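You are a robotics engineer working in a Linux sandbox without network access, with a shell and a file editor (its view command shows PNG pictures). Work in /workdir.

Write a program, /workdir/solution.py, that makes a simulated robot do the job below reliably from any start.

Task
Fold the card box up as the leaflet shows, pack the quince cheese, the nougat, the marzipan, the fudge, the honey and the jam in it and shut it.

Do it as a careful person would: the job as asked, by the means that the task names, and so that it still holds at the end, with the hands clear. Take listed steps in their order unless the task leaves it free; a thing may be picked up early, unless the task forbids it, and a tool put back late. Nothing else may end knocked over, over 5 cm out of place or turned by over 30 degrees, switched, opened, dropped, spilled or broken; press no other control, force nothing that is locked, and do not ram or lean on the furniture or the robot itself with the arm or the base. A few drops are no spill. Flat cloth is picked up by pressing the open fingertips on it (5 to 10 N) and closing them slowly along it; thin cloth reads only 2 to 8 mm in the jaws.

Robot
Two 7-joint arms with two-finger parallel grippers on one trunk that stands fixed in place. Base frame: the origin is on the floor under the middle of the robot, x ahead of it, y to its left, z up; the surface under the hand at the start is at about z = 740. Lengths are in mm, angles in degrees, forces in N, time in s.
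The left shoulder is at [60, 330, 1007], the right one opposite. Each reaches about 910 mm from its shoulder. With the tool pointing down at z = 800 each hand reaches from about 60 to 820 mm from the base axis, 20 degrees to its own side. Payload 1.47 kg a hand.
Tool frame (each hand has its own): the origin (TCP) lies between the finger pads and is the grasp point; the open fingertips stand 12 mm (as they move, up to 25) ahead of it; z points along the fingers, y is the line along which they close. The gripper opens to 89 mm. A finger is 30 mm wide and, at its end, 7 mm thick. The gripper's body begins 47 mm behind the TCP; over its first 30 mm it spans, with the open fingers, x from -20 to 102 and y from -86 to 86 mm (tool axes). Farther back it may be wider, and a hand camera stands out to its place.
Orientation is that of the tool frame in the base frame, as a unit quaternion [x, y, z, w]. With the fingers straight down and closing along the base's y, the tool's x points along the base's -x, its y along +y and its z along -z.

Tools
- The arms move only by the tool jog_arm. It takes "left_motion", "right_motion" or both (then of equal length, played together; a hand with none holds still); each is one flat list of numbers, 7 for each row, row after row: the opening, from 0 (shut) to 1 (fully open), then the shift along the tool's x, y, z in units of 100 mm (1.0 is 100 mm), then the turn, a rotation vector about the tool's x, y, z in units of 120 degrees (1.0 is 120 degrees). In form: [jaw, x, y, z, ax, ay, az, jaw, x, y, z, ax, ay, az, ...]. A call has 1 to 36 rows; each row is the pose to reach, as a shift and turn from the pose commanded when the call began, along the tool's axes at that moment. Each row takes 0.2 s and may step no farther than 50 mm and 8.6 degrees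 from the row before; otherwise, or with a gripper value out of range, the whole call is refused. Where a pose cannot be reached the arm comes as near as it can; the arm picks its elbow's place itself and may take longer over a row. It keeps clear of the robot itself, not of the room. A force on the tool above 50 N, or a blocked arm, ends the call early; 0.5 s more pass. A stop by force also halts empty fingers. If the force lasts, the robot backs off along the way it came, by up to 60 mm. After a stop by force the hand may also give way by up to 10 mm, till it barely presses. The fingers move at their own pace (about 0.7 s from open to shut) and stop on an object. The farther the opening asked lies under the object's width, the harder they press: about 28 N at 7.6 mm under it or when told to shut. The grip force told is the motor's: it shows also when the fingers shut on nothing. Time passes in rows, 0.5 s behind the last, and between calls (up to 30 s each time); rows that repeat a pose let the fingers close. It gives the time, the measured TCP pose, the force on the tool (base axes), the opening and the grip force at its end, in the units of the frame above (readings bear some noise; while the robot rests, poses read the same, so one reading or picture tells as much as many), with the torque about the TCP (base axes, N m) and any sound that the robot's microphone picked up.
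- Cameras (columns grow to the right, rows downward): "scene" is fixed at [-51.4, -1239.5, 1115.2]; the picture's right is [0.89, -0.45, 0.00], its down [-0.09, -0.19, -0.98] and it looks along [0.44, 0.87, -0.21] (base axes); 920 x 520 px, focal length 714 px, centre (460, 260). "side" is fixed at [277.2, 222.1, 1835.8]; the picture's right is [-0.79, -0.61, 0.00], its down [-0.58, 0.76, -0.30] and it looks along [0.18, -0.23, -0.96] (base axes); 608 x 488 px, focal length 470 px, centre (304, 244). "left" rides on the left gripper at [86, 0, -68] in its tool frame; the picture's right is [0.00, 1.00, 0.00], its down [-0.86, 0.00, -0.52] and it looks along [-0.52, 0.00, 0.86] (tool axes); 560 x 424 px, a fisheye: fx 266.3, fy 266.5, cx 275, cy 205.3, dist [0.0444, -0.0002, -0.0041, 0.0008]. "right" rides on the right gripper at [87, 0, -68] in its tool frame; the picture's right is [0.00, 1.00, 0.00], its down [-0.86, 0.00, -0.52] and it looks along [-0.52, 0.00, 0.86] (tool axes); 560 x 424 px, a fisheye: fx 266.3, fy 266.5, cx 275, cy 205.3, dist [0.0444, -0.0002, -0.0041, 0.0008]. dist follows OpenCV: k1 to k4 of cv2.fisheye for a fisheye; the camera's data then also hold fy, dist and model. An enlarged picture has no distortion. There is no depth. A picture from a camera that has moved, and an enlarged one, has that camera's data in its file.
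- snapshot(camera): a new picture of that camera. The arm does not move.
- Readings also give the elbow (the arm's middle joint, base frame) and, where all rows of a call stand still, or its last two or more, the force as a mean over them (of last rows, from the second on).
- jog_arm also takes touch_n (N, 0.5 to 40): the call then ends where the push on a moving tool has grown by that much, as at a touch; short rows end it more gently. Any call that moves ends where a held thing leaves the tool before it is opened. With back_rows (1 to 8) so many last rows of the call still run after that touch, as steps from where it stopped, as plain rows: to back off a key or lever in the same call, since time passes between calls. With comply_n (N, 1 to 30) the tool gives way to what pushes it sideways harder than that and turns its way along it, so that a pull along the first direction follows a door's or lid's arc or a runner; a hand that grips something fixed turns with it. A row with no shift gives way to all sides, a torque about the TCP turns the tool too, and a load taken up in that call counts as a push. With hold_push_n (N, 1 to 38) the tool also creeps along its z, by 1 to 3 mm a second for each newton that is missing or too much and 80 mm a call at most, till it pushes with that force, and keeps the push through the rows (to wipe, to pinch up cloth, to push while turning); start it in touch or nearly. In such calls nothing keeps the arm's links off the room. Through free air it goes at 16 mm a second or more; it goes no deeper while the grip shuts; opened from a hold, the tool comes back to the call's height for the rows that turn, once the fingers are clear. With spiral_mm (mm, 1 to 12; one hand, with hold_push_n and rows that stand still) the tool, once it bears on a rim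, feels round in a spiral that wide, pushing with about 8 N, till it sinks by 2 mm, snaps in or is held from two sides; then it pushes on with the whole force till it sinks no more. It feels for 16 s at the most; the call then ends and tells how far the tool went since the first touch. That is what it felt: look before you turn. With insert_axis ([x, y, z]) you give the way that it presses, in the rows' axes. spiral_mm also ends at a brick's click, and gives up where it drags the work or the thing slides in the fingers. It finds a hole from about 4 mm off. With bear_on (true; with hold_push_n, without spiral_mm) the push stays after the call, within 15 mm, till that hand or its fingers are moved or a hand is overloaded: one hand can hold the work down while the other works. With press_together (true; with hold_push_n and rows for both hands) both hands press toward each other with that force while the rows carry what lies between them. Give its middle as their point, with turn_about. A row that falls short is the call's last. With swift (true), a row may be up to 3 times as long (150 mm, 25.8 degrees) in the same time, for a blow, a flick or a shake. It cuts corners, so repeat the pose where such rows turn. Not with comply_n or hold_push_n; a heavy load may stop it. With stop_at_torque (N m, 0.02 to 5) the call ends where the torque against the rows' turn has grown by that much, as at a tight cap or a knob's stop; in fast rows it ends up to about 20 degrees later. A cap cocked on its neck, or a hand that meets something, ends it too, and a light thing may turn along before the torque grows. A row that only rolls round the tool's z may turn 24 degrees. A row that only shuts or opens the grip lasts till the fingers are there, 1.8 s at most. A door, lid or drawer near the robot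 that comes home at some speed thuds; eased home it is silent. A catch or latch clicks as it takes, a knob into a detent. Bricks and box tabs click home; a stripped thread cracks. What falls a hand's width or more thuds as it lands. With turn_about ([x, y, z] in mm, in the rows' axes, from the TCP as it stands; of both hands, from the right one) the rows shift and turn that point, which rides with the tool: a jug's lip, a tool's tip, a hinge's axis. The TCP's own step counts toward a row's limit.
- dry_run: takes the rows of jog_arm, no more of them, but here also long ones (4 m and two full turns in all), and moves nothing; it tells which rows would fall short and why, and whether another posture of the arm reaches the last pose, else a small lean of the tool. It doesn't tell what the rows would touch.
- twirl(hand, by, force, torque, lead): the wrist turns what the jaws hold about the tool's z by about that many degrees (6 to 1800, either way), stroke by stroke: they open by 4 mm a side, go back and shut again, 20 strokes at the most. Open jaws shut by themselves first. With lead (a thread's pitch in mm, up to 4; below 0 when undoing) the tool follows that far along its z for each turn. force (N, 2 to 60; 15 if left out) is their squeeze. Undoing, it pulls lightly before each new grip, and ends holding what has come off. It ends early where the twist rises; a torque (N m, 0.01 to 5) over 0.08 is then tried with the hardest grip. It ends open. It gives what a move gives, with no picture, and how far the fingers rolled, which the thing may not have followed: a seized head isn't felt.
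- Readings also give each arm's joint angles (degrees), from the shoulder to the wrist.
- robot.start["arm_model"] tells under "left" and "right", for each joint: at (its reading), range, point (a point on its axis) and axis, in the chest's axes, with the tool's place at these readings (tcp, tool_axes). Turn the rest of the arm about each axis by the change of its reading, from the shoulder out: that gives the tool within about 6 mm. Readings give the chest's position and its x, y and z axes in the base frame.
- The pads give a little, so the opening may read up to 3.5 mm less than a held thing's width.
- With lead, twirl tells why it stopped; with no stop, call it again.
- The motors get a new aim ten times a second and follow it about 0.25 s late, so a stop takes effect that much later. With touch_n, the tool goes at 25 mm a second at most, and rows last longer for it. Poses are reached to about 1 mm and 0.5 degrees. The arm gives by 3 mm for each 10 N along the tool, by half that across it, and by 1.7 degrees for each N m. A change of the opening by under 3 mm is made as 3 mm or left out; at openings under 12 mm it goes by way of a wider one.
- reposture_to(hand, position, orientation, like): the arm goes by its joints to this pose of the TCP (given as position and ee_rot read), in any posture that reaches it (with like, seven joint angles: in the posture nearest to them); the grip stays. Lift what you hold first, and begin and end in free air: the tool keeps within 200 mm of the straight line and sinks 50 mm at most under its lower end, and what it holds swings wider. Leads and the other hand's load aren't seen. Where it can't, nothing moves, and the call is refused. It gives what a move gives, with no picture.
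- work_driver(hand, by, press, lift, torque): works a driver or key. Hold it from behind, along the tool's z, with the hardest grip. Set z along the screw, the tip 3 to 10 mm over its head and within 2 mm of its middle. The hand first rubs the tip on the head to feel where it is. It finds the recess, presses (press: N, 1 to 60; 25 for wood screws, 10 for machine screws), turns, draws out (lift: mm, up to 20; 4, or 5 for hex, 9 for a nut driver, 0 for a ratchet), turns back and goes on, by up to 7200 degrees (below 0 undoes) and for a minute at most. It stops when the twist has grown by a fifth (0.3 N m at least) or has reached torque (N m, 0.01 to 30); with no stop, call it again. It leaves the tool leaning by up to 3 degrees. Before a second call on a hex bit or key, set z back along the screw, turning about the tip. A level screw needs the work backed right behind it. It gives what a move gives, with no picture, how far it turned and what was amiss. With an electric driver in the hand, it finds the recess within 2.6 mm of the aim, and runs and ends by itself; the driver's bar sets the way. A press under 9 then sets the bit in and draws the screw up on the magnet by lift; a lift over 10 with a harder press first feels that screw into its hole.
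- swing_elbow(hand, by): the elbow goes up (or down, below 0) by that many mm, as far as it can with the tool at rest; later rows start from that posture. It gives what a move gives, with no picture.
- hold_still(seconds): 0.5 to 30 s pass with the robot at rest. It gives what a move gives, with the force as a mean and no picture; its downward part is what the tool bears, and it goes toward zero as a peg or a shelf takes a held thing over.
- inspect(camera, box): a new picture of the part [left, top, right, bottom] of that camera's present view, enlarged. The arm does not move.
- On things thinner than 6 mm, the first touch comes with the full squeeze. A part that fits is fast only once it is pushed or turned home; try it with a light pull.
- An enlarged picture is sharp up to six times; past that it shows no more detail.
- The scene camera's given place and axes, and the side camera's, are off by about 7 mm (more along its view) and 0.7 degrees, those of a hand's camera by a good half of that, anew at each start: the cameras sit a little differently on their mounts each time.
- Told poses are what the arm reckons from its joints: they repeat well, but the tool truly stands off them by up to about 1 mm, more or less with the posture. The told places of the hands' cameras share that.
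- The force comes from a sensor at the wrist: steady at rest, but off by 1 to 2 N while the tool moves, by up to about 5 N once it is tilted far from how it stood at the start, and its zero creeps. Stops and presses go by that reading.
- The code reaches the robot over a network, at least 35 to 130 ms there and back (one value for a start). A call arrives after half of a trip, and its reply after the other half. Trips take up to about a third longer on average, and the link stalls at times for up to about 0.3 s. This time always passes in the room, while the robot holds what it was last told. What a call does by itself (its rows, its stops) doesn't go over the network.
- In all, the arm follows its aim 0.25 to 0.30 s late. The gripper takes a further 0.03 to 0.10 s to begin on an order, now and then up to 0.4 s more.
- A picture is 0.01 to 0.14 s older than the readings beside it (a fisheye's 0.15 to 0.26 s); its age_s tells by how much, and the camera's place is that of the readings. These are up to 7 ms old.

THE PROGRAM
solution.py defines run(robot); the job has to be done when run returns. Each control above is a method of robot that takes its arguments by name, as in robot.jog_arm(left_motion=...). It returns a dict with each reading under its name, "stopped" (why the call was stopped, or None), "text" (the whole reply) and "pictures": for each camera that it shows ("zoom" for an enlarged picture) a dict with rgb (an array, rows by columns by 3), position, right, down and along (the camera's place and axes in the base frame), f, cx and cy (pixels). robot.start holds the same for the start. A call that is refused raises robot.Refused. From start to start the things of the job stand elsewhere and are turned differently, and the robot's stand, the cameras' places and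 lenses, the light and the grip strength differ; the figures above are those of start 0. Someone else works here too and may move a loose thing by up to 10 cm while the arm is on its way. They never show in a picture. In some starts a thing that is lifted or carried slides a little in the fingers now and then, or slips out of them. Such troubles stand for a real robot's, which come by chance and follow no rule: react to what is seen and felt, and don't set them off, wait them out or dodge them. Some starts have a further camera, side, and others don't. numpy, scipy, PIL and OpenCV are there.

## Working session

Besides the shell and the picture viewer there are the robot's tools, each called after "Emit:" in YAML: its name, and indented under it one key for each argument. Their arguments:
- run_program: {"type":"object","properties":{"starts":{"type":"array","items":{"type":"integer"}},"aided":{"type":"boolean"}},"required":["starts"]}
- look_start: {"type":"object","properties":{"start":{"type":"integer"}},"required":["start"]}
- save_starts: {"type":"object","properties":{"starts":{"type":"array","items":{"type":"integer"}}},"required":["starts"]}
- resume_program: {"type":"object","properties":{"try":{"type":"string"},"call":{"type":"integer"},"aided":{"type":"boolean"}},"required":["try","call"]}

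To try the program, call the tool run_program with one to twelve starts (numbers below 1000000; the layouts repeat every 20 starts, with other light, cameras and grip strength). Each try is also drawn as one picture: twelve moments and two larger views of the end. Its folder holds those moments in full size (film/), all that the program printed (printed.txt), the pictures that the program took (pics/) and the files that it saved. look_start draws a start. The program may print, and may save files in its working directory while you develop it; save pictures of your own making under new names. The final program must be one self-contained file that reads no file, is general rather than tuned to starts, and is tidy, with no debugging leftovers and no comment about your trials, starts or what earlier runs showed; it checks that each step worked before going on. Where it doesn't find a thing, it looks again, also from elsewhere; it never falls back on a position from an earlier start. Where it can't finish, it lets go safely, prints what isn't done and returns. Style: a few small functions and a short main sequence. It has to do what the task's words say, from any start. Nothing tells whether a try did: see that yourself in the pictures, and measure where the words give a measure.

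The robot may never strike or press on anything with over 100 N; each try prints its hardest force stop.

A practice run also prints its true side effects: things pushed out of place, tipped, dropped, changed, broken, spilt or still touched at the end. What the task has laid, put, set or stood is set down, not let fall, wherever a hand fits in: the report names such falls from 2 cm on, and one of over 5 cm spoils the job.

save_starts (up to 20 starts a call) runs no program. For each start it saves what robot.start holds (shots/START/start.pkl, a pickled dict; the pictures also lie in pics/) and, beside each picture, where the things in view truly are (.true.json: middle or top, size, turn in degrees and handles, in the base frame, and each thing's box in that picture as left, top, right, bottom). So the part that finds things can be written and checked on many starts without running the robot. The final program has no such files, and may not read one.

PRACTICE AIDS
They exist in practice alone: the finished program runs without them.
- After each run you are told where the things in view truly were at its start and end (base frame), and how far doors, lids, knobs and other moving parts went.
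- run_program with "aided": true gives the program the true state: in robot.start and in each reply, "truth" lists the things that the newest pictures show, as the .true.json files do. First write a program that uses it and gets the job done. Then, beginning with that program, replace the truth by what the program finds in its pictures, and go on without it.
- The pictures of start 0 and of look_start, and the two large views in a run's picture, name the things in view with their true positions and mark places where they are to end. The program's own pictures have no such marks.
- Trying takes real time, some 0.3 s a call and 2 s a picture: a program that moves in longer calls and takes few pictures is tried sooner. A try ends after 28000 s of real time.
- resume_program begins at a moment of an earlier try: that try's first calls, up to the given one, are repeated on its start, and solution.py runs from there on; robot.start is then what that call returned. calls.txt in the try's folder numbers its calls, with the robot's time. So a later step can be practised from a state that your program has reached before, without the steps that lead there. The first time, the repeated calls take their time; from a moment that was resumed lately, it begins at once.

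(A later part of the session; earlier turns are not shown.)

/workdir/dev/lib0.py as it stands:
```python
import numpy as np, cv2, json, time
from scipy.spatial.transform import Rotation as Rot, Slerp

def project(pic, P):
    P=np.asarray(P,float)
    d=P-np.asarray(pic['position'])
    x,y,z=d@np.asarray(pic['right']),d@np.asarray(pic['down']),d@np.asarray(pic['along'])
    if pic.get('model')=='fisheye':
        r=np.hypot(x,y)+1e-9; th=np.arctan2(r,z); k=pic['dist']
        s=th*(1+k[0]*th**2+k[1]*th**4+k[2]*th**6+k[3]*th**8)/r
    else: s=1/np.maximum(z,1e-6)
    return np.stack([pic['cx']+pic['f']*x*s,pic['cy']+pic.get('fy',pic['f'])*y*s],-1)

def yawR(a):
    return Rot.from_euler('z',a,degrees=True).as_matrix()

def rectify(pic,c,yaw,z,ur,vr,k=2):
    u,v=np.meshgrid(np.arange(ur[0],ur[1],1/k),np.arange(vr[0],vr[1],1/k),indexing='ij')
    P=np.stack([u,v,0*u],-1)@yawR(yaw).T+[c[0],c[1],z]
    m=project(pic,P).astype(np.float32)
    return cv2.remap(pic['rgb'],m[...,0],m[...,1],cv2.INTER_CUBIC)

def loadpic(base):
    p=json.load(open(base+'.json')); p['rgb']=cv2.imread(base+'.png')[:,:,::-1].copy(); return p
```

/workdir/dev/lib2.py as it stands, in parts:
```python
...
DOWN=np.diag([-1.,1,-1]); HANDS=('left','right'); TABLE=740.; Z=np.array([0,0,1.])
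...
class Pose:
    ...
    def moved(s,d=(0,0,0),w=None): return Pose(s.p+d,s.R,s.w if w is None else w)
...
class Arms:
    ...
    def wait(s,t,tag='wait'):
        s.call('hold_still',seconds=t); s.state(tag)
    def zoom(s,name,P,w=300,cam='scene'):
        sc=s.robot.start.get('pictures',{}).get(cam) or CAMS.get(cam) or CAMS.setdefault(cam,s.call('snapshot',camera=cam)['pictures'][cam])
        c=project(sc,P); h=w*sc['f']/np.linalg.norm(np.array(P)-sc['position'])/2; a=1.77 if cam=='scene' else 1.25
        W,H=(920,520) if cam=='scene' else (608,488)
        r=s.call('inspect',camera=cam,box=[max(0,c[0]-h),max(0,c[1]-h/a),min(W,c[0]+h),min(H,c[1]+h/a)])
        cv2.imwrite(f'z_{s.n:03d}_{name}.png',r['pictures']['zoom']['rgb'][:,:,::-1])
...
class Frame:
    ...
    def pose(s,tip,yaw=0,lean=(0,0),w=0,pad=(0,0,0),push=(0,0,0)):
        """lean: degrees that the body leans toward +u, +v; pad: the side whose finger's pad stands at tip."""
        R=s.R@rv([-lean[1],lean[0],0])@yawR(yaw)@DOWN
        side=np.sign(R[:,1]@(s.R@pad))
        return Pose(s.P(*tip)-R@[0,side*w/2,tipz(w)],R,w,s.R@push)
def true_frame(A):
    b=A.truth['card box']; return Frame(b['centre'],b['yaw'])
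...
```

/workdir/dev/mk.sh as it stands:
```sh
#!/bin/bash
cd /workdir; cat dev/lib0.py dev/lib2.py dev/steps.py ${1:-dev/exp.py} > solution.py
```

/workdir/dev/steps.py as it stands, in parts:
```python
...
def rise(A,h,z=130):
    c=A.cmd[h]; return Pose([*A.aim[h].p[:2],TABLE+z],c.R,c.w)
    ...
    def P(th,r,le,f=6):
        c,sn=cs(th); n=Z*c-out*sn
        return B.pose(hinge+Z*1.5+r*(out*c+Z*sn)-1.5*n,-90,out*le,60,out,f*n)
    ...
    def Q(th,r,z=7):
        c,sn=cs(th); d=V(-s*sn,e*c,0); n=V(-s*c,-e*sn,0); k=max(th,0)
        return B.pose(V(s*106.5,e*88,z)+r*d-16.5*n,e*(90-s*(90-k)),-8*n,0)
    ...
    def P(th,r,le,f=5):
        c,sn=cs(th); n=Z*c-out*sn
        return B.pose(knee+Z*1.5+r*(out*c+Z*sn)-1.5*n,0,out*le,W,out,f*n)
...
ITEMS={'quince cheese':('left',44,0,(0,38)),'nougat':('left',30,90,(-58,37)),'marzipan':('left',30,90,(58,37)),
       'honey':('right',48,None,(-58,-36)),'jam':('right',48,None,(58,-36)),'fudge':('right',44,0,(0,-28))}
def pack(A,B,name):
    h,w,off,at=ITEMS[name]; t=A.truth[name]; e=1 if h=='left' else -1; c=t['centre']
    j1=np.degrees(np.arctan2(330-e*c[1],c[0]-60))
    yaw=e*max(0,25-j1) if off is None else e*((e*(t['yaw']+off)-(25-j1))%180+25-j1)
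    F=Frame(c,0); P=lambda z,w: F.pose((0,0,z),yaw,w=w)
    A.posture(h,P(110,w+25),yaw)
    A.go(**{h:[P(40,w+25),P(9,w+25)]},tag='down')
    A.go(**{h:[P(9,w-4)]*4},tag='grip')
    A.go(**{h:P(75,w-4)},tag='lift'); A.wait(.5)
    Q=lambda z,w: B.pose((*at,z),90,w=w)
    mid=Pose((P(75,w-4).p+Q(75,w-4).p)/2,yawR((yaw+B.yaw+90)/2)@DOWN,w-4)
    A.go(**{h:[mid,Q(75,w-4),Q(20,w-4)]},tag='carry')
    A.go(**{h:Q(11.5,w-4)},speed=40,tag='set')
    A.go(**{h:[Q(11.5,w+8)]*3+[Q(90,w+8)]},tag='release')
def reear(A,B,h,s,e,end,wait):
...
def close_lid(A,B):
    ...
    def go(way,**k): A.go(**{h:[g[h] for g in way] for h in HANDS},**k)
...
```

Emit:
resume_program:
  try: "051_start11"
  call: 183
  aided: true

```text
start 11: the program crashed; ended at 469 s after 53 calls; force stops 0; side effects: sweets box is still touched; picture: runs/052_start11/film.png
truly, at the start (base frame, mm): card box middle [422.0, 18.0, 741.0], turned -1.0 degrees; quince cheese middle [314.0, 449.0, 750.0], turned 50.0 degrees; card box inside top [422.0, 19.0, 743.0], turned -1.0 degrees; nougat middle [455.0, 439.0, 749.0], turned 58.0 degrees; marzipan middle [617.0, 451.0, 749.0], turned -80.0 degrees; fudge middle [296.0, -303.0, 750.0], turned 82.0 degrees; honey middle [452.0, -295.0, 751.0], turned 9.0 degrees; jam middle [675.0, -236.0, 751.0], turned -145.0 degrees; card box inner wall middle [419.0, -157.0, 741.0], turned to -0.0 degrees (shut 90.0, open 0.0); card box wall top middle [420.0, -129.0, 741.0], turned to -0.0 degrees (shut 90.0, open 0.0); card box front wall middle [420.0, -100.0, 741.0], turned to -0.0 degrees (shut 90.0, open 0.0); card box lid middle [426.0, 247.0, 741.0], turned to 0.0 degrees (shut 90.0, open 0.0); card box back wall middle [424.0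, 135.0, 741.0], turned to -0.0 degrees (shut 90.0, open 0.0); card box right front ear middle [552.0, -102.0, 741.0], turned to -0.0 degrees (shut 90.0, open 0.0); card box left lid wing middle [304.0, 252.0, 741.0], turned to 0.0 degrees (shut 90.0, open 0.0); card box right lid wing middle [548.0, 248.0, 741.0], turned to 0.0 degrees (shut 90.0, open 0.0)
truly, at the end (base frame, mm): card box middle [105.0, 132.0, 741.0], turned -91.0 degrees; quince cheese middle [136.0, 150.0, 753.0], turned -178.0 degrees; card box inside top [107.0, 132.0, 743.0], turned -91.0 degrees; nougat middle [134.0, 217.0, 752.0], turned -90.0 degrees; marzipan middle [141.0, 68.0, 752.0], turned 102.0 degrees; fudge middle [381.0, 59.0, 753.0], turned 180.0 degrees; honey middle [66.0, 214.0, 754.0], turned 29.0 degrees; jam middle [377.0, -8.0, 751.0], turned -125.0 degrees; card box left lid wing middle [340.0, 239.0, 760.0], turned to 65.1 degrees (shut 90.0, open 0.0); card box right lid wing middle [336.0, 18.0, 760.0], turned to 66.1 degrees (shut 90.0, open 0.0); card box lid flap middle [418.0, 127.0, 763.0], turned to 96.8 degrees (shut 90.0, open 0.0); card box lid middle [334.0, 129.0, 741.0], turned to -0.0 degrees (shut 90.0, open 0.0); card box left back ear middle [195.0, 209.0, 767.0], turned to 88.7 degrees (shut 90.0, open 0.0); card box back wall middle [222.0, 130.0, 741.0], turned to 0.0 degrees (shut 90.0, open 0.0); card box left side middle [107.0, 239.0, 767.0], turned to 90.1 degrees (shut 90.0, open 0.0); card box right back ear middle [193.0, 53.0, 767.0], turned to 89.1 degrees (shut 90.0, open 0.0)
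truly, parts that move: card box inner wall turns from 90 (shut) to 0 (open) degrees: -0 at the start, -0 to 93.9 on the way, 92.4 at the end; card box wall top turns from 90 (shut) to 0 (open) degrees: -0 at the start, -0 to 86.8 on the way, 86.8 at the end; card box front wall turns from 90 (shut) to 0 (open) degrees: -0 at the start, -0 to 90 on the way, 89.4 at the end; card box lid turns from 90 (shut) to 0 (open) degrees: 0 at the start, 0 to 4.3 on the way, -0 at the end; card box back wall turns from 90 (shut) to 0 (open) degrees: -0 at the start, -0 to 37.8 on the way, 0 at the end; card box right front ear turns from 90 (shut) to 0 (open) degrees: -0 at the start, -0 to 89.6 on the way, 89.6 at the end; card box left lid wing turns from 90 (shut) to 0 (open) degrees: 0 at the start, 0 to 65.3 on the way, 65.1 at the end; card box right lid wing turns from 90 (shut) to 0 (open) degrees: 0 at the start, 0 to 91.8 on the way, 66.1 at the end
Traceback (most recent call last):
  File "solution.py", line 134, in run
    try: main(A)
         ~~~~^^^
  File "solution.py", line 307, in main
    close_lid(A,true_frame(A))
    ~~~~~~~~~^^^^^^^^^^^^^^^^^
  File "solution.py", line 291, in close_lid
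    A.posture('left',B.pose((-220,60,230),0),270); A.posture('right',B.pose((220,60,230),180),-270)
    ~~~~~~~~~^^^^^^^^^^^^^^^^^^^^^^^^^^^^^^^^^^^^
  File "solution.py", line 106, in posture
    s.call('reposture_to',hand=h,position=list(q.p),orientation=list(Rot.from_matrix(q.R).as_quat()),like=[j1,0,0,120,0,60,float(np.clip(-180+j1+e*yaw,-170,170))])
    ~~~~~~^^^^^^^^^^^^^^^^^^^^^^^^^^^^^^^^^^^^^^^^^^^^^^^^^^^^^^^^^^^^^^^^^^^^^^^^^^^^^^^^^^^^^^^^^^^^^^^^^^^^^^^^^^^^^^^^^^^^^^^^^^^^^^^^^^^^^^^^^^^^^^^^^^^^^^^^^
  File "solution.py", line 67, in call
    r=getattr(s.robot,name)(**k); s.n+=1; s.note(r)
Refused: it found no way there; nothing moved
```

```bash
cd /workdir; dev/rep | sed -E 's/(fw|iw|wt|Lfe|Rfe|Ls|Rs|Lbe|Rbe)=[0-9]* //g' | grep -v -E " (down|grip|lift|wait|carry|set|release) \|[^t]*$"
```

```text
#1 t375 posture (-61,-37,38,161,28,53,3) | (409,60)y-90 Rw=66 | L:w0 R:w0 
#9 t392 posture (-15,-4,-0,138,0,46,-47) | (409,60)y-90 Lw=65 Rw=66 | L:w53 R:w0 
#17 t409 posture (-11,25,-2,100,1,55,-3) | (409,60)y-90 Lw=65 Rw=66 | L:w38 R:w0 
#25 t426  | (409,60)y-90 Lw=65 Rw=66 | L:F(0,1,-1)w0 R:w0 
#26 t427 posture (13,-6,-8,141,-1,44,-154) | (409,60)y-90 Lw=65 Rw=66 | L:w0 R:w0 
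#34 t441 posture (-6,37,20,85,-14,61,-147) | (453,-51)y-101 bw=24 Lw=65 lid=3 flap=97 Rw=52 | L:w0 R:w56 
#42 t454 posture (31,-46,-27,168,-23,57,-57) | (105,132)y-91 Lw=65 lid=3 flap=97 Rw=66 | L:w0 R:w55 
#50 t468  | (105,132)y-91 Lw=65 flap=97 Rw=66 | L:w0 R:w0 
/workdir/runs/052_start11 1
```

View /workdir/tmp/m.png

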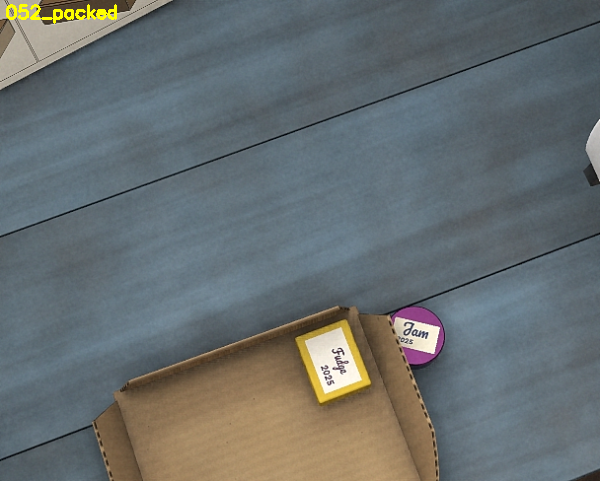

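```bash
cd /workdir; python3 - <<'E'
s=open('dev/steps.py').read()
s=s.replace("""    mid=Pose((P(75,w-4).p+Q(75,w-4).p)/2,yawR((yaw+B.yaw+90)/2)@DOWN,w-4)
    A.go(**{h:[mid,Q(75,w-4),Q(20,w-4)]},tag='carry')""","""    gate=B.pose((-e*250,0,75),90,w=w-4); mid=Pose((P(75,w-4).p+gate.p)/2,yawR((yaw+B.yaw+90)/2)@DOWN,w-4)
    A.go(**{h:[mid,gate,Q(75,w-4),Q(20,w-4)]},tag='carry')""")
s=s.replace("[Q(90,w+8)]},tag='release')","[Q(90,w+8),gate.moved(Z*15,w+8)]},tag='release')")
open('dev/steps.py','w').write(s)
E
cat > dev/exp.py <<'E'
def main(A):
    B=true_frame(A)
    A.go(right=B.pose((250,0,90),90))
    for n in ('jam','fudge'):
        for k in range(3):
            try: pack(A,B,n); break
            except Abort: A.wait(1); A.go(**{ITEMS[n][0]:rise(A,ITEMS[n][0])})
    A.zoom('packed',B.P(0,50,100),450,'side')
    close_lid(A,true_frame(A))
E
dev/mk.sh
```

```text
(no output)
```

Emit:
resume_program:
  try: "052_start11"
  call: 216
  aided: true

```text
start 11: the program ran to its end; ended at 515 s after 43 calls; force stops 0; side effects: none; picture: runs/053_start11/film.png
truly, at the start (base frame, mm): card box middle [422.0, 18.0, 741.0], turned -1.0 degrees; quince cheese middle [314.0, 449.0, 750.0], turned 50.0 degrees; card box inside top [422.0, 19.0, 743.0], turned -1.0 degrees; nougat middle [455.0, 439.0, 749.0], turned 58.0 degrees; marzipan middle [617.0, 451.0, 749.0], turned -80.0 degrees; fudge middle [296.0, -303.0, 750.0], turned 82.0 degrees; honey middle [452.0, -295.0, 751.0], turned 9.0 degrees; jam middle [675.0, -236.0, 751.0], turned -145.0 degrees; card box inner wall middle [419.0, -157.0, 741.0], turned to -0.0 degrees (shut 90.0, open 0.0); card box wall top middle [420.0, -129.0, 741.0], turned to -0.0 degrees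 (shut 90.0, open 0.0); card box front wall middle [420.0, -100.0, 741.0], turned to -0.0 degrees (shut 90.0, open 0.0); card box lid middle [426.0, 247.0, 741.0], turned to 0.0 degrees (shut 90.0, open 0.0); card box back wall middle [424.0, 135.0, 741.0], turned to -0.0 degrees (shut 90.0, open 0.0); card box right front ear middle [552.0, -102.0, 741.0], turned to -0.0 degrees (shut 90.0, open 0.0); card box left lid wing middle [304.0, 252.0, 741.0], turned to 0.0 degrees (shut 90.0, open 0.0); card box right lid wing middle [548.0, 248.0, 741.0], turned to 0.0 degrees (shut 90.0, open 0.0)
truly, at the end (base frame, mm): card box middle [408.0, 60.0, 741.0], turned -90.0 degrees; quince cheese middle [446.0, 60.0, 753.0], turned 180.0 degrees; card box inside top [409.0, 60.0, 743.0], turned -90.0 degrees; nougat middle [444.0, 118.0, 752.0], turned -90.0 degrees; marzipan middle [445.0, 2.0, 752.0], turned 90.0 degrees; fudge middle [383.0, 61.0, 753.0], turned -178.0 degrees; honey middle [375.0, 122.0, 754.0], turned 30.0 degrees; jam middle [373.0, -3.0, 754.0], turned -128.0 degrees; card box right side middle [408.0, -47.0, 767.0], turned to 90.0 degrees (shut 90.0, open 0.0); card box left side middle [407.0, 166.0, 767.0], turned to 90.1 degrees (shut 90.0, open 0.0); card box right front ear middle [319.0, -18.0, 767.0], turned to 89.6 degrees (shut 90.0, open 0.0); card box left front ear middle [319.0, 137.0, 767.0], turned to 89.6 degrees (shut 90.0, open 0.0); card box right back ear middle [496.0, -18.0, 767.0], turned to 89.8 degrees (shut 90.0, open 0.0); card box left back ear middle [496.0, 138.0, 767.0], turned to 89.4 degrees (shut 90.0, open 0.0); card box wall top middle [319.0, 60.0, 793.0], turned to 86.8 degrees (shut 90.0, open 0.0); card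 box inner wall middle [323.0, 60.0, 768.0], turned to 92.4 degrees (shut 90.0, open 0.0)
truly, parts that move: card box inner wall turns from 90 (shut) to 0 (open) degrees: -0 at the start, -0 to 93.9 on the way, 92.4 at the end; card box wall top turns from 90 (shut) to 0 (open) degrees: -0 at the start, -0 to 86.8 on the way, 86.8 at the end; card box front wall turns from 90 (shut) to 0 (open) degrees: -0 at the start, -0 to 90 on the way, 89.4 at the end; card box lid turns from 90 (shut) to 0 (open) degrees: 0 at the start, 0 to 14.5 on the way, 14.5 at the end; card box back wall turns from 90 (shut) to 0 (open) degrees: -0 at the start, -0 to 61.5 on the way, 61.5 at the end; card box right front ear turns from 90 (shut) to 0 (open) degrees: -0 at the start, -0 to 89.6 on the way, 89.6 at the end; card box left lid wing turns from 90 (shut) to 0 (open) degrees: 0 at the start, 0 to 105.3 on the way, 104.6 at the end; card box right lid wing turns from 90 (shut) to 0 (open) degrees: 0 at the start, 0 to 105.6 on the way, 105 at the end
```

```bash
cd /workdir; dev/rep | sed -E 's/(fw|iw|wt|Lfe|Rfe|Ls|Rs|Lbe|Rbe)=[0-9]* //g' | grep -v -E " (down|grip|lift|carry|set|release) \|[^t]*$"
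```

```text
#2 t442 posture (-7,37,20,84,-14,61,-147) | (409,60)y-90 Lw=65 lid=6 flap=97 Rw=66 | L:w0 R:w0 
#6 t447 wait | (409,60)y-90 Lw=65 lid=6 flap=97 Rw=66 | L:w0 R:w48 
#10 t458 posture (31,-46,-27,168,-23,56,-58) | (409,60)y-90 Lw=65 | L:w0 R:w56 
#14 t464 wait | (409,60)y-90 Lw=65 | L:w0 R:w43 
#15 t465 carry | (409,60)y-90 Lw=65 Rw=66 | L:w0 R:e(-26,-304,55)w40 stopped in row 7 (right hand): the held thing left the tool;
#16 t467 wait | (409,60)y-90 Lw=65 Rw=66 | L:w0 R:e(-26,-304,55)w40 
#18 t471 posture (37,-32,-25,161,-17,50,-90) | (409,60)y-90 Lw=65 | L:w0 R:w40 
#22 t476 wait | (409,60)y-90 Lw=65 | L:w0 R:w44 
#28 t491 posture (4,-12,3,125,1,67,96) | (409,60)y-90 Lw=65 Rw=66 | L:w0 R:w52 
#29 t497 posture (22,-6,1,119,0,67,112) | (409,60)y-90 Lw=65 lid=6 flap=97 Rw=66 | L:w0 R:w52 
#30 t500 beside | (409,60)y-90 bw=38 Lw=65 lid=6 flap=97 Rw=66 | L:w0 R:w0 
#31 t501 squeeze | (409,60)y-90 bw=37 Lw=104 lid=6 flap=97 Rw=105 | L:e(1,4,1)F(1,5,-0)w0 R:e(1,-3,-1)F(0,-5,0)w0 
#34 t503 62 | (409,60)y-90 bw=62 Lw=105 lid=11 flap=97 Rw=106 | L:e(1,2,1)F(0,4,0)w0 R:e(2,-2,0)F(1,-3,1)w0 
#35 t505 87 | (408,60)y-90 Lw=105 lid=14 flap=97 Rw=105 | L:e(1,1,1)F(0,4,-0)w0 R:e(1,-1,0)F(1,-3,0)w0 
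#36 t507 l50 | (408,60)y-90 | L:w0 R:w0 
#38 t509 l72 | (408,60)y-90 | L:w0 R:w0 
#40 t510 let go | (408,60)y-90 | L:w0 R:w0 
#41 t511 off | (408,60)y-90 | L:w0 R:w0 
#42 t514 wait | (408,60)y-90 | L:w0 R:w0 
/workdir/runs/053_start11 5
```

View /workdir/tmp/m.png

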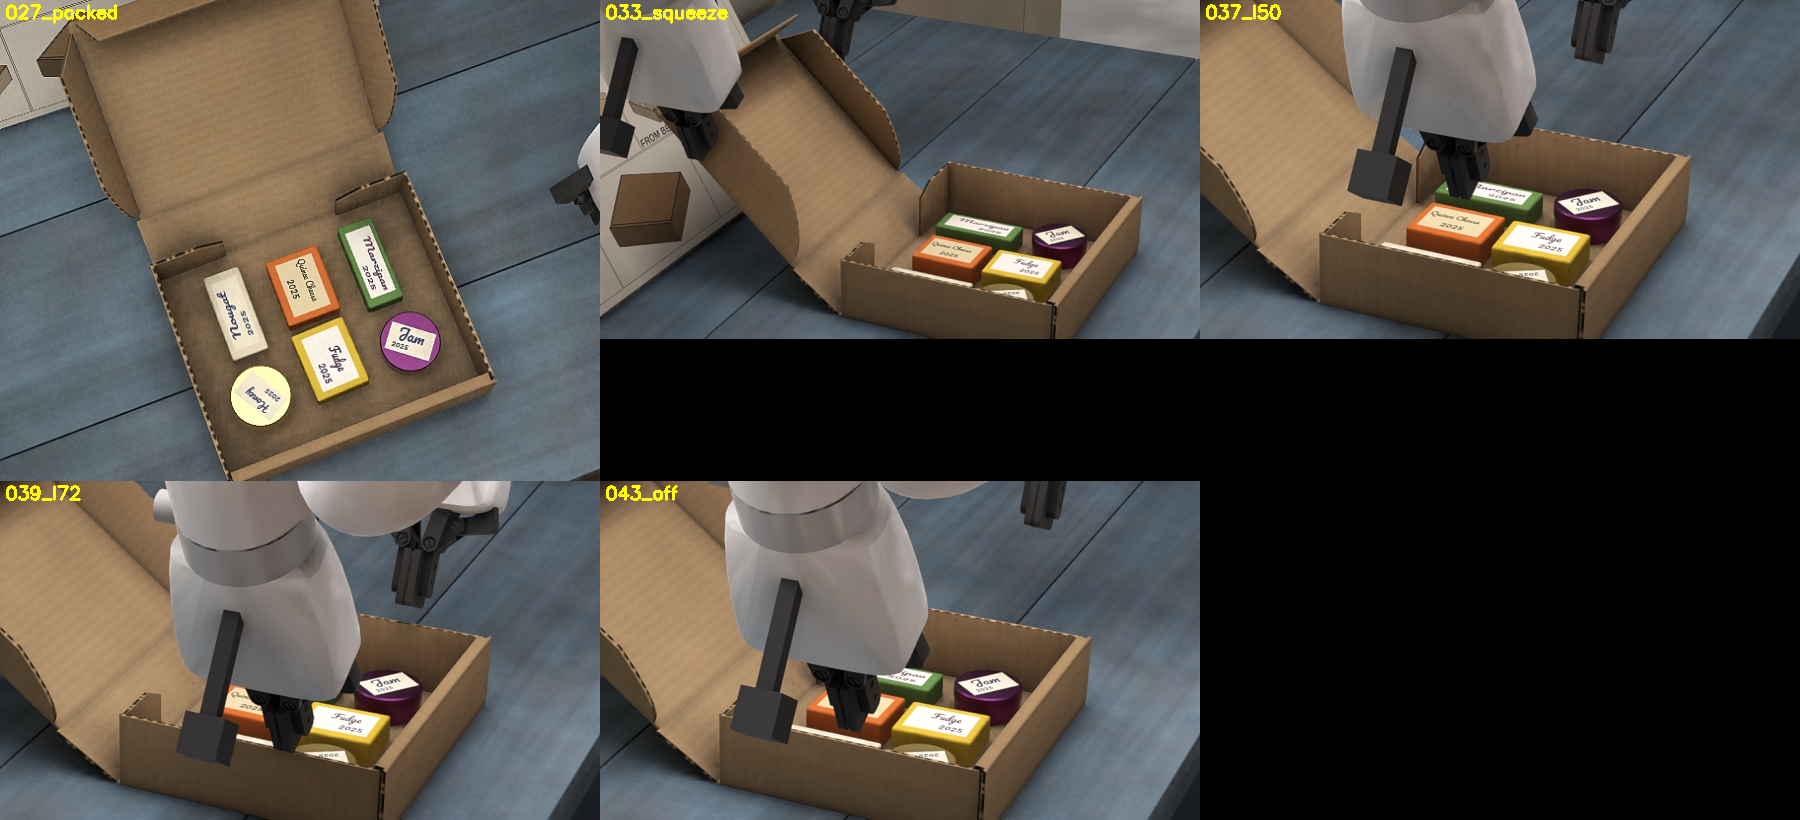

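```bash
cd /workdir; ls; cat dev/lib0.py dev/lib2.py
```

```text
dev
pics
runs
shots
solution.py
start0
tmp
import numpy as np, cv2, json, time
from scipy.spatial.transform import Rotation as Rot, Slerp

def project(pic, P):
    P=np.asarray(P,float)
    d=P-np.asarray(pic['position'])
    x,y,z=d@np.asarray(pic['right']),d@np.asarray(pic['down']),d@np.asarray(pic['along'])
    if pic.get('model')=='fisheye':
        r=np.hypot(x,y)+1e-9; th=np.arctan2(r,z); k=pic['dist']
        s=th*(1+k[0]*th**2+k[1]*th**4+k[2]*th**6+k[3]*th**8)/r
    else: s=1/np.maximum(z,1e-6)
    return np.stack([pic['cx']+pic['f']*x*s,pic['cy']+pic.get('fy',pic['f'])*y*s],-1)

def yawR(a):
    return Rot.from_euler('z',a,degrees=True).as_matrix()

def rectify(pic,c,yaw,z,ur,vr,k=2):
    u,v=np.meshgrid(np.arange(ur[0],ur[1],1/k),np.arange(vr[0],vr[1],1/k),indexing='ij')
    P=np.stack([u,v,0*u],-1)@yawR(yaw).T+[c[0],c[1],z]
    m=project(pic,P).astype(np.float32)
    return cv2.remap(pic['rgb'],m[...,0],m[...,1],cv2.INTER_CUBIC)

def loadpic(base):
    p=json.load(open(base+'.json')); p['rgb']=cv2.imread(base+'.png')[:,:,::-1].copy(); return p

np.set_printoptions(precision=1,suppress=True,linewidth=220)
DOWN=np.diag([-1.,1,-1]); HANDS=('left','right'); TABLE=740.; Z=np.array([0,0,1.])
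GIVE=np.array([.75,.92,1.27,1.37,1.97,1.31,0])*1e-6
def rv(v): return Rot.from_rotvec(v,degrees=True).as_matrix()
def cs(a): return np.cos(np.radians(a)),np.sin(np.radians(a))
def tipz(w): return 12+np.sqrt(55**2-(35.465-(88.9-w)/2)**2)-42.04
def fk(m,q):
    R=np.eye(3); t=np.zeros(3); ax=[]; pt=[]
    for a,p,d in zip(np.array(m['axis']),np.array(m['point']),np.array(q)-m['at']):
        ax.append(R@a); pt.append(R@p+t); S=rv(a*d); t=t+R@(p-S@p); R=R@S
    return R@m['tcp']+t,R@np.array(m['tool_axes']).T,np.array(ax),np.array(pt)
class Pose:
    def __init__(s,p,R,w,push=(0,0,0)): s.p,s.R,s.w,s.push=np.array(p,float),np.array(R),float(w),np.array(push,float)
    def moved(s,d=(0,0,0),w=None): return Pose(s.p+d,s.R,s.w if w is None else w)
class Abort(Exception): pass
DATA=open('data.txt','w'); LOG=open('log.txt','w'); FULL=open('full.txt','w'); CAMS={}
def log(*a): print(*a,file=LOG,flush=True)
def fm(v,d=1): return '('+','.join(f'{x:.{d}f}' for x in v)+')'
SHORT={'left side':'Ls','right side':'Rs','left front ear':'Lfe','right front ear':'Rfe','left back ear':'Lbe','right back ear':'Rbe','front wall':'fw','wall top':'wt','inner wall':'iw','back wall':'bw','lid':'lid','lid flap':'flap','left lid wing':'Lw','right lid wing':'Rw'}
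class Arms:
    def __init__(s,robot):
        s.robot=robot; s.r=robot.start; s.model=robot.start.get('arm_model') or MODEL; s.aim={h:s.measured(h) for h in HANDS}; s.cmd={h:s.aim[h].moved(s.give(h)(-s.force(h)*(np.linalg.norm(s.force(h))>3))) for h in HANDS}; s.truth={}; s.n=0; s.note(s.r)
    def measured(s,h): return Pose(s.r[h+'_position'],Rot.from_quat(s.r[h+'_ee_rot']).as_matrix(),s.r[h+'_gripper_width'])
    def force(s,h): return np.array(s.r.get(h+'_mean force',s.r[h+'_ft_force']))
    def give(s,h):
        tcp,R,ax,pt=fk(s.model[h],s.r[h+'_joint angles']); J=np.cross(ax,tcp-pt)
        return lambda F: 1e-6*J.T@J@F+F*min(.26,8.8/(np.linalg.norm(F)+1e-9))
    def note(s,r):
        s.now={t['name']:t for t in r.get('truth',[])}; s.truth.update(s.now)
    def sync(s,h):
        m=s.measured(h); s.cmd[h]=Pose(m.p,m.R,s.cmd[h].w)
    def state(s,tag=''):
        b=s.truth.get('card box',{})
        a=' '.join(f"{SHORT[n[9:]]}={t['now']:.0f}" for n,t in sorted(s.now.items()) if 'now' in t and abs(t['now'])>1.5)
        for k,n in (('Rs','right'),('Ls','left')):
            if 'card box %s side'%n not in s.now and 'card box %s back ear'%n in s.now and abs(s.now['card box %s back ear'%n]['now'])<3:
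                q=yawR(-b['yaw'])@(np.array(s.now['card box %s back ear'%n]['centre'])-b['centre']); a+=f' {k}~{np.degrees(np.arctan2(q[2],abs(q[0])-106.5)):.0f}'
        e=' '.join(f"{h[0].upper()}:"+(f"e{fm(s.measured(h).p-s.aim[h].p,0)}" if np.linalg.norm(s.measured(h).p-s.aim[h].p)>1.5 else '')+(f"F{fm(s.force(h),0)}" if np.linalg.norm(s.force(h))>1.2 else '')+f"w{s.r[h+'_gripper_width']:.0f}"+(f" D{np.linalg.norm(s.measured(h).p-s.cmd[h].p):.0f}" if np.linalg.norm(s.measured(h).p-s.cmd[h].p)>22 else '') for h in HANDS)
        snd=[l for l in s.r['text'].split('\n') if 'sound' in l or 'heard' in l or 'short' in l or 'click' in l]
        log(f"#{s.n} t{s.r['time_s']:.0f} {tag} | {fm(b.get('centre',[0])[:2],0)}y{b.get('yaw',0):.0f}{' TILT%d'%b['tilt'] if b.get('tilt') else ''} {a} | {e}",(s.r['stopped'] or '')[:60],*[x[:150] for x in snd])
    def call(s,name,**k):
        r=getattr(s.robot,name)(**k); s.n+=1; s.note(r)
        print(f'#{s.n}',name,r['text'],file=FULL,flush=True)
        if 'left_position' in r: s.r=r
        return r
    def go(s,left=None,right=None,speed=200,turn=42,tag='',soft=False,**opt):
        ways={h:(w if isinstance(w,list) else [w]) for h,w in (('left',left),('right',right)) if w is not None}
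        m=max(map(len,ways.values())); rows={h:[] for h in ways}; at={h:s.cmd[h] for h in ways}; C={h:s.give(h) for h in ways}
        for i in range(m):
            to={h:w[min(i,len(w)-1)] for h,w in ways.items()}; s.aim.update(to)
            to={h:q.moved(C[h](q.push)) for h,q in to.items()}
            n=1
            for h in ways:
                n=max(n,np.linalg.norm(to[h].p-at[h].p)/(speed*.2),np.degrees(Rot.from_matrix(at[h].R.T@to[h].R).magnitude())/(turn*.2))
            n=int(np.ceil(n-1e-6))
            for h in ways:
                a,b=at[h],to[h]; w=Rot.from_matrix(a.R.T@b.R).as_rotvec(degrees=True)
                rows[h]+=[Pose(a.p+(b.p-a.p)*k/n,a.R@rv(w*k/n),a.w+(b.w-a.w)*k/n) for k in range(1,n+1)]
            at=to
        total=len(next(iter(rows.values())))
        if type(s.robot).__name__=='Fake': s.robot.check({h:rows.get(h,[s.cmd[h]]*total) for h in HANDS},tag)
        step=int(np.ceil(total/np.ceil(total/36)))
        for i in range(0,total,step):
            k={}
            for h in ways:
                c=s.cmd[h]
                k[h+'_motion']=[float(x) for q in rows[h][i:i+step] for x in (min(1,max(0,q.w/88.9)),*(c.R.T@(q.p-c.p)/100),*(Rot.from_matrix(c.R.T@q.R).as_rotvec(degrees=True)/120))]
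            r=s.call('jog_arm',**k,**opt)
            for h in ways: s.cmd[h]=rows[h][i:i+step][-1]
            if r['stopped']:
                for h in HANDS: s.sync(h)
                break
        s.state(tag)
        if not r['stopped']:
            for h in HANDS:
                if np.linalg.norm(s.force(h))>5: print(json.dumps([h,list(s.measured(h).p-s.cmd[h].p),list(s.force(h)),s.r[h+'_wrist_torque'],s.r[h+'_joint angles'],list(s.force('left' if h=='right' else 'right'))]),file=DATA,flush=True)
        if (r['stopped'] and not soft) or 'out of reach' in r['text']: raise Abort(tag)
        return r['stopped']
    def posture(s,h,q,yaw):
        e=1 if h=='left' else -1; j1=np.degrees(np.arctan2(330-e*q.p[1],q.p[0]-60))
        s.call('reposture_to',hand=h,position=list(q.p),orientation=list(Rot.from_matrix(q.R).as_quat()),like=[j1,0,0,120,0,60,float(np.clip(-180+j1+e*yaw,-170,170))])
        s.cmd[h]=s.aim[h]=Pose(q.p,q.R,s.cmd[h].w); s.state('posture '+fm(s.r[h+'_joint angles'],0))
    def wait(s,t,tag='wait'):
        s.call('hold_still',seconds=t); s.state(tag)
    def zoom(s,name,P,w=300,cam='scene'):
        sc=s.robot.start.get('pictures',{}).get(cam) or CAMS.get(cam) or CAMS.setdefault(cam,s.call('snapshot',camera=cam)['pictures'][cam])
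        c=project(sc,P); h=w*sc['f']/np.linalg.norm(np.array(P)-sc['position'])/2; a=1.77 if cam=='scene' else 1.25
        W,H=(920,520) if cam=='scene' else (608,488)
        r=s.call('inspect',camera=cam,box=[max(0,c[0]-h),max(0,c[1]-h/a),min(W,c[0]+h),min(H,c[1]+h/a)])
        cv2.imwrite(f'z_{s.n:03d}_{name}.png',r['pictures']['zoom']['rgb'][:,:,::-1])
    def snap(s,cam,name=''):
        r=s.call('snapshot',camera=cam); p=r['pictures'][cam]
        cv2.imwrite(f'z_{s.n:03d}_{cam}_{name}.png',p['rgb'][:,:,::-1]); return p
    def angle(s,n): return s.truth['card box '+n]['now']
class Frame:
    def __init__(s,c,yaw): s.c=np.array([c[0],c[1],TABLE]); s.yaw=yaw; s.R=yawR(yaw)
    def P(s,u,v,z=0): return s.c+s.R@[u,v,z]
    def pose(s,tip,yaw=0,lean=(0,0),w=0,pad=(0,0,0),push=(0,0,0)):
        """lean: degrees that the body leans toward +u, +v; pad: the side whose finger's pad stands at tip."""
        R=s.R@rv([-lean[1],lean[0],0])@yawR(yaw)@DOWN
        side=np.sign(R[:,1]@(s.R@pad))
        return Pose(s.P(*tip)-R@[0,side*w/2,tipz(w)],R,w,s.R@push)
def true_frame(A):
    b=A.truth['card box']; return Frame(b['centre'],b['yaw'])
MODEL={'left': {'at': [37.5, -22.04, -15.54, 122.44, -5.87, 78.86, -155.85], 'range': [[-175.0, 175.0], [-116.0, 118.0], [-175.0, 175.0], [-3.0, 181.0], [-175.0, 175.0], [-95.0, 178.0], [-175.0, 175.0]], 'point': [[60.0, 330.0, 0.0], [60.0, 330.0, 0.0], [-27.2, 396.9, 271.6], [18.5, 379.6, 290.6], [341.9, 243.0, 300.4], [341.9, 243.0, 300.4], [411.3, 211.8, 203.5]], 'axis': [[0.0, 0.0, -1.0], [0.6088, 0.7933, 0.0], [0.2977, -0.2285, -0.9269], [0.3896, 0.9155, -0.1005], [-0.8952, 0.4021, 0.1921], [0.4097, 0.9122, -0.0002], [-0.001, 0.0006, 1.0]], 'slides': [False, False, False, False, False, False, False], 'tcp': [411.5, 211.7, 53.7], 'tool_axes':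 [[-1.0, 0.0007, -0.001], [0.0007, 1.0, -0.0006], [0.001, -0.0006, -1.0]]}, 'right': {'at': [85.29, -23.91, -50.65, 116.48, -18.63, 79.66, -139.39], 'range': [[-175.0, 175.0], [-116.0, 118.0], [-175.0, 175.0], [-3.0, 181.0], [-175.0, 175.0], [-95.0, 178.0], [-175.0, 175.0]], 'point': [[60.0, -330.0, 0.0], [60.0, -330.0, 0.0], [50.2, -448.4, 267.9], [93.2, -421.4, 281.3], [375.1, -212.3, 292.8], [375.1, -212.3, 292.8], [433.0, -162.8, 195.9]], 'axis': [[0.0, 0.0, 1.0], [-0.9966, 0.0822, 0.0], [-0.0333, -0.404, 0.9142], [-0.5738, 0.7566, 0.3135], [0.7473, 0.6403, -0.1776], [-0.6508, 0.7593, -0.0009], [0.002, 0.0005, -1.0]], 'slides': [False, False, False, False, False, False, False], 'tcp': [433.3, -162.8, 46.1], 'tool_axes': [[-1.0, 0.0002, -0.002], [0.0002, 1.0, 0.0005], [0.002, 0.0005, -1.0]]}}

def run(robot):
    A=Arms(robot)
    try: main(A)
    except Abort as e:
        log('ABORT',e); A.zoom('abort',true_frame(A).P(0,0,60),600)
```

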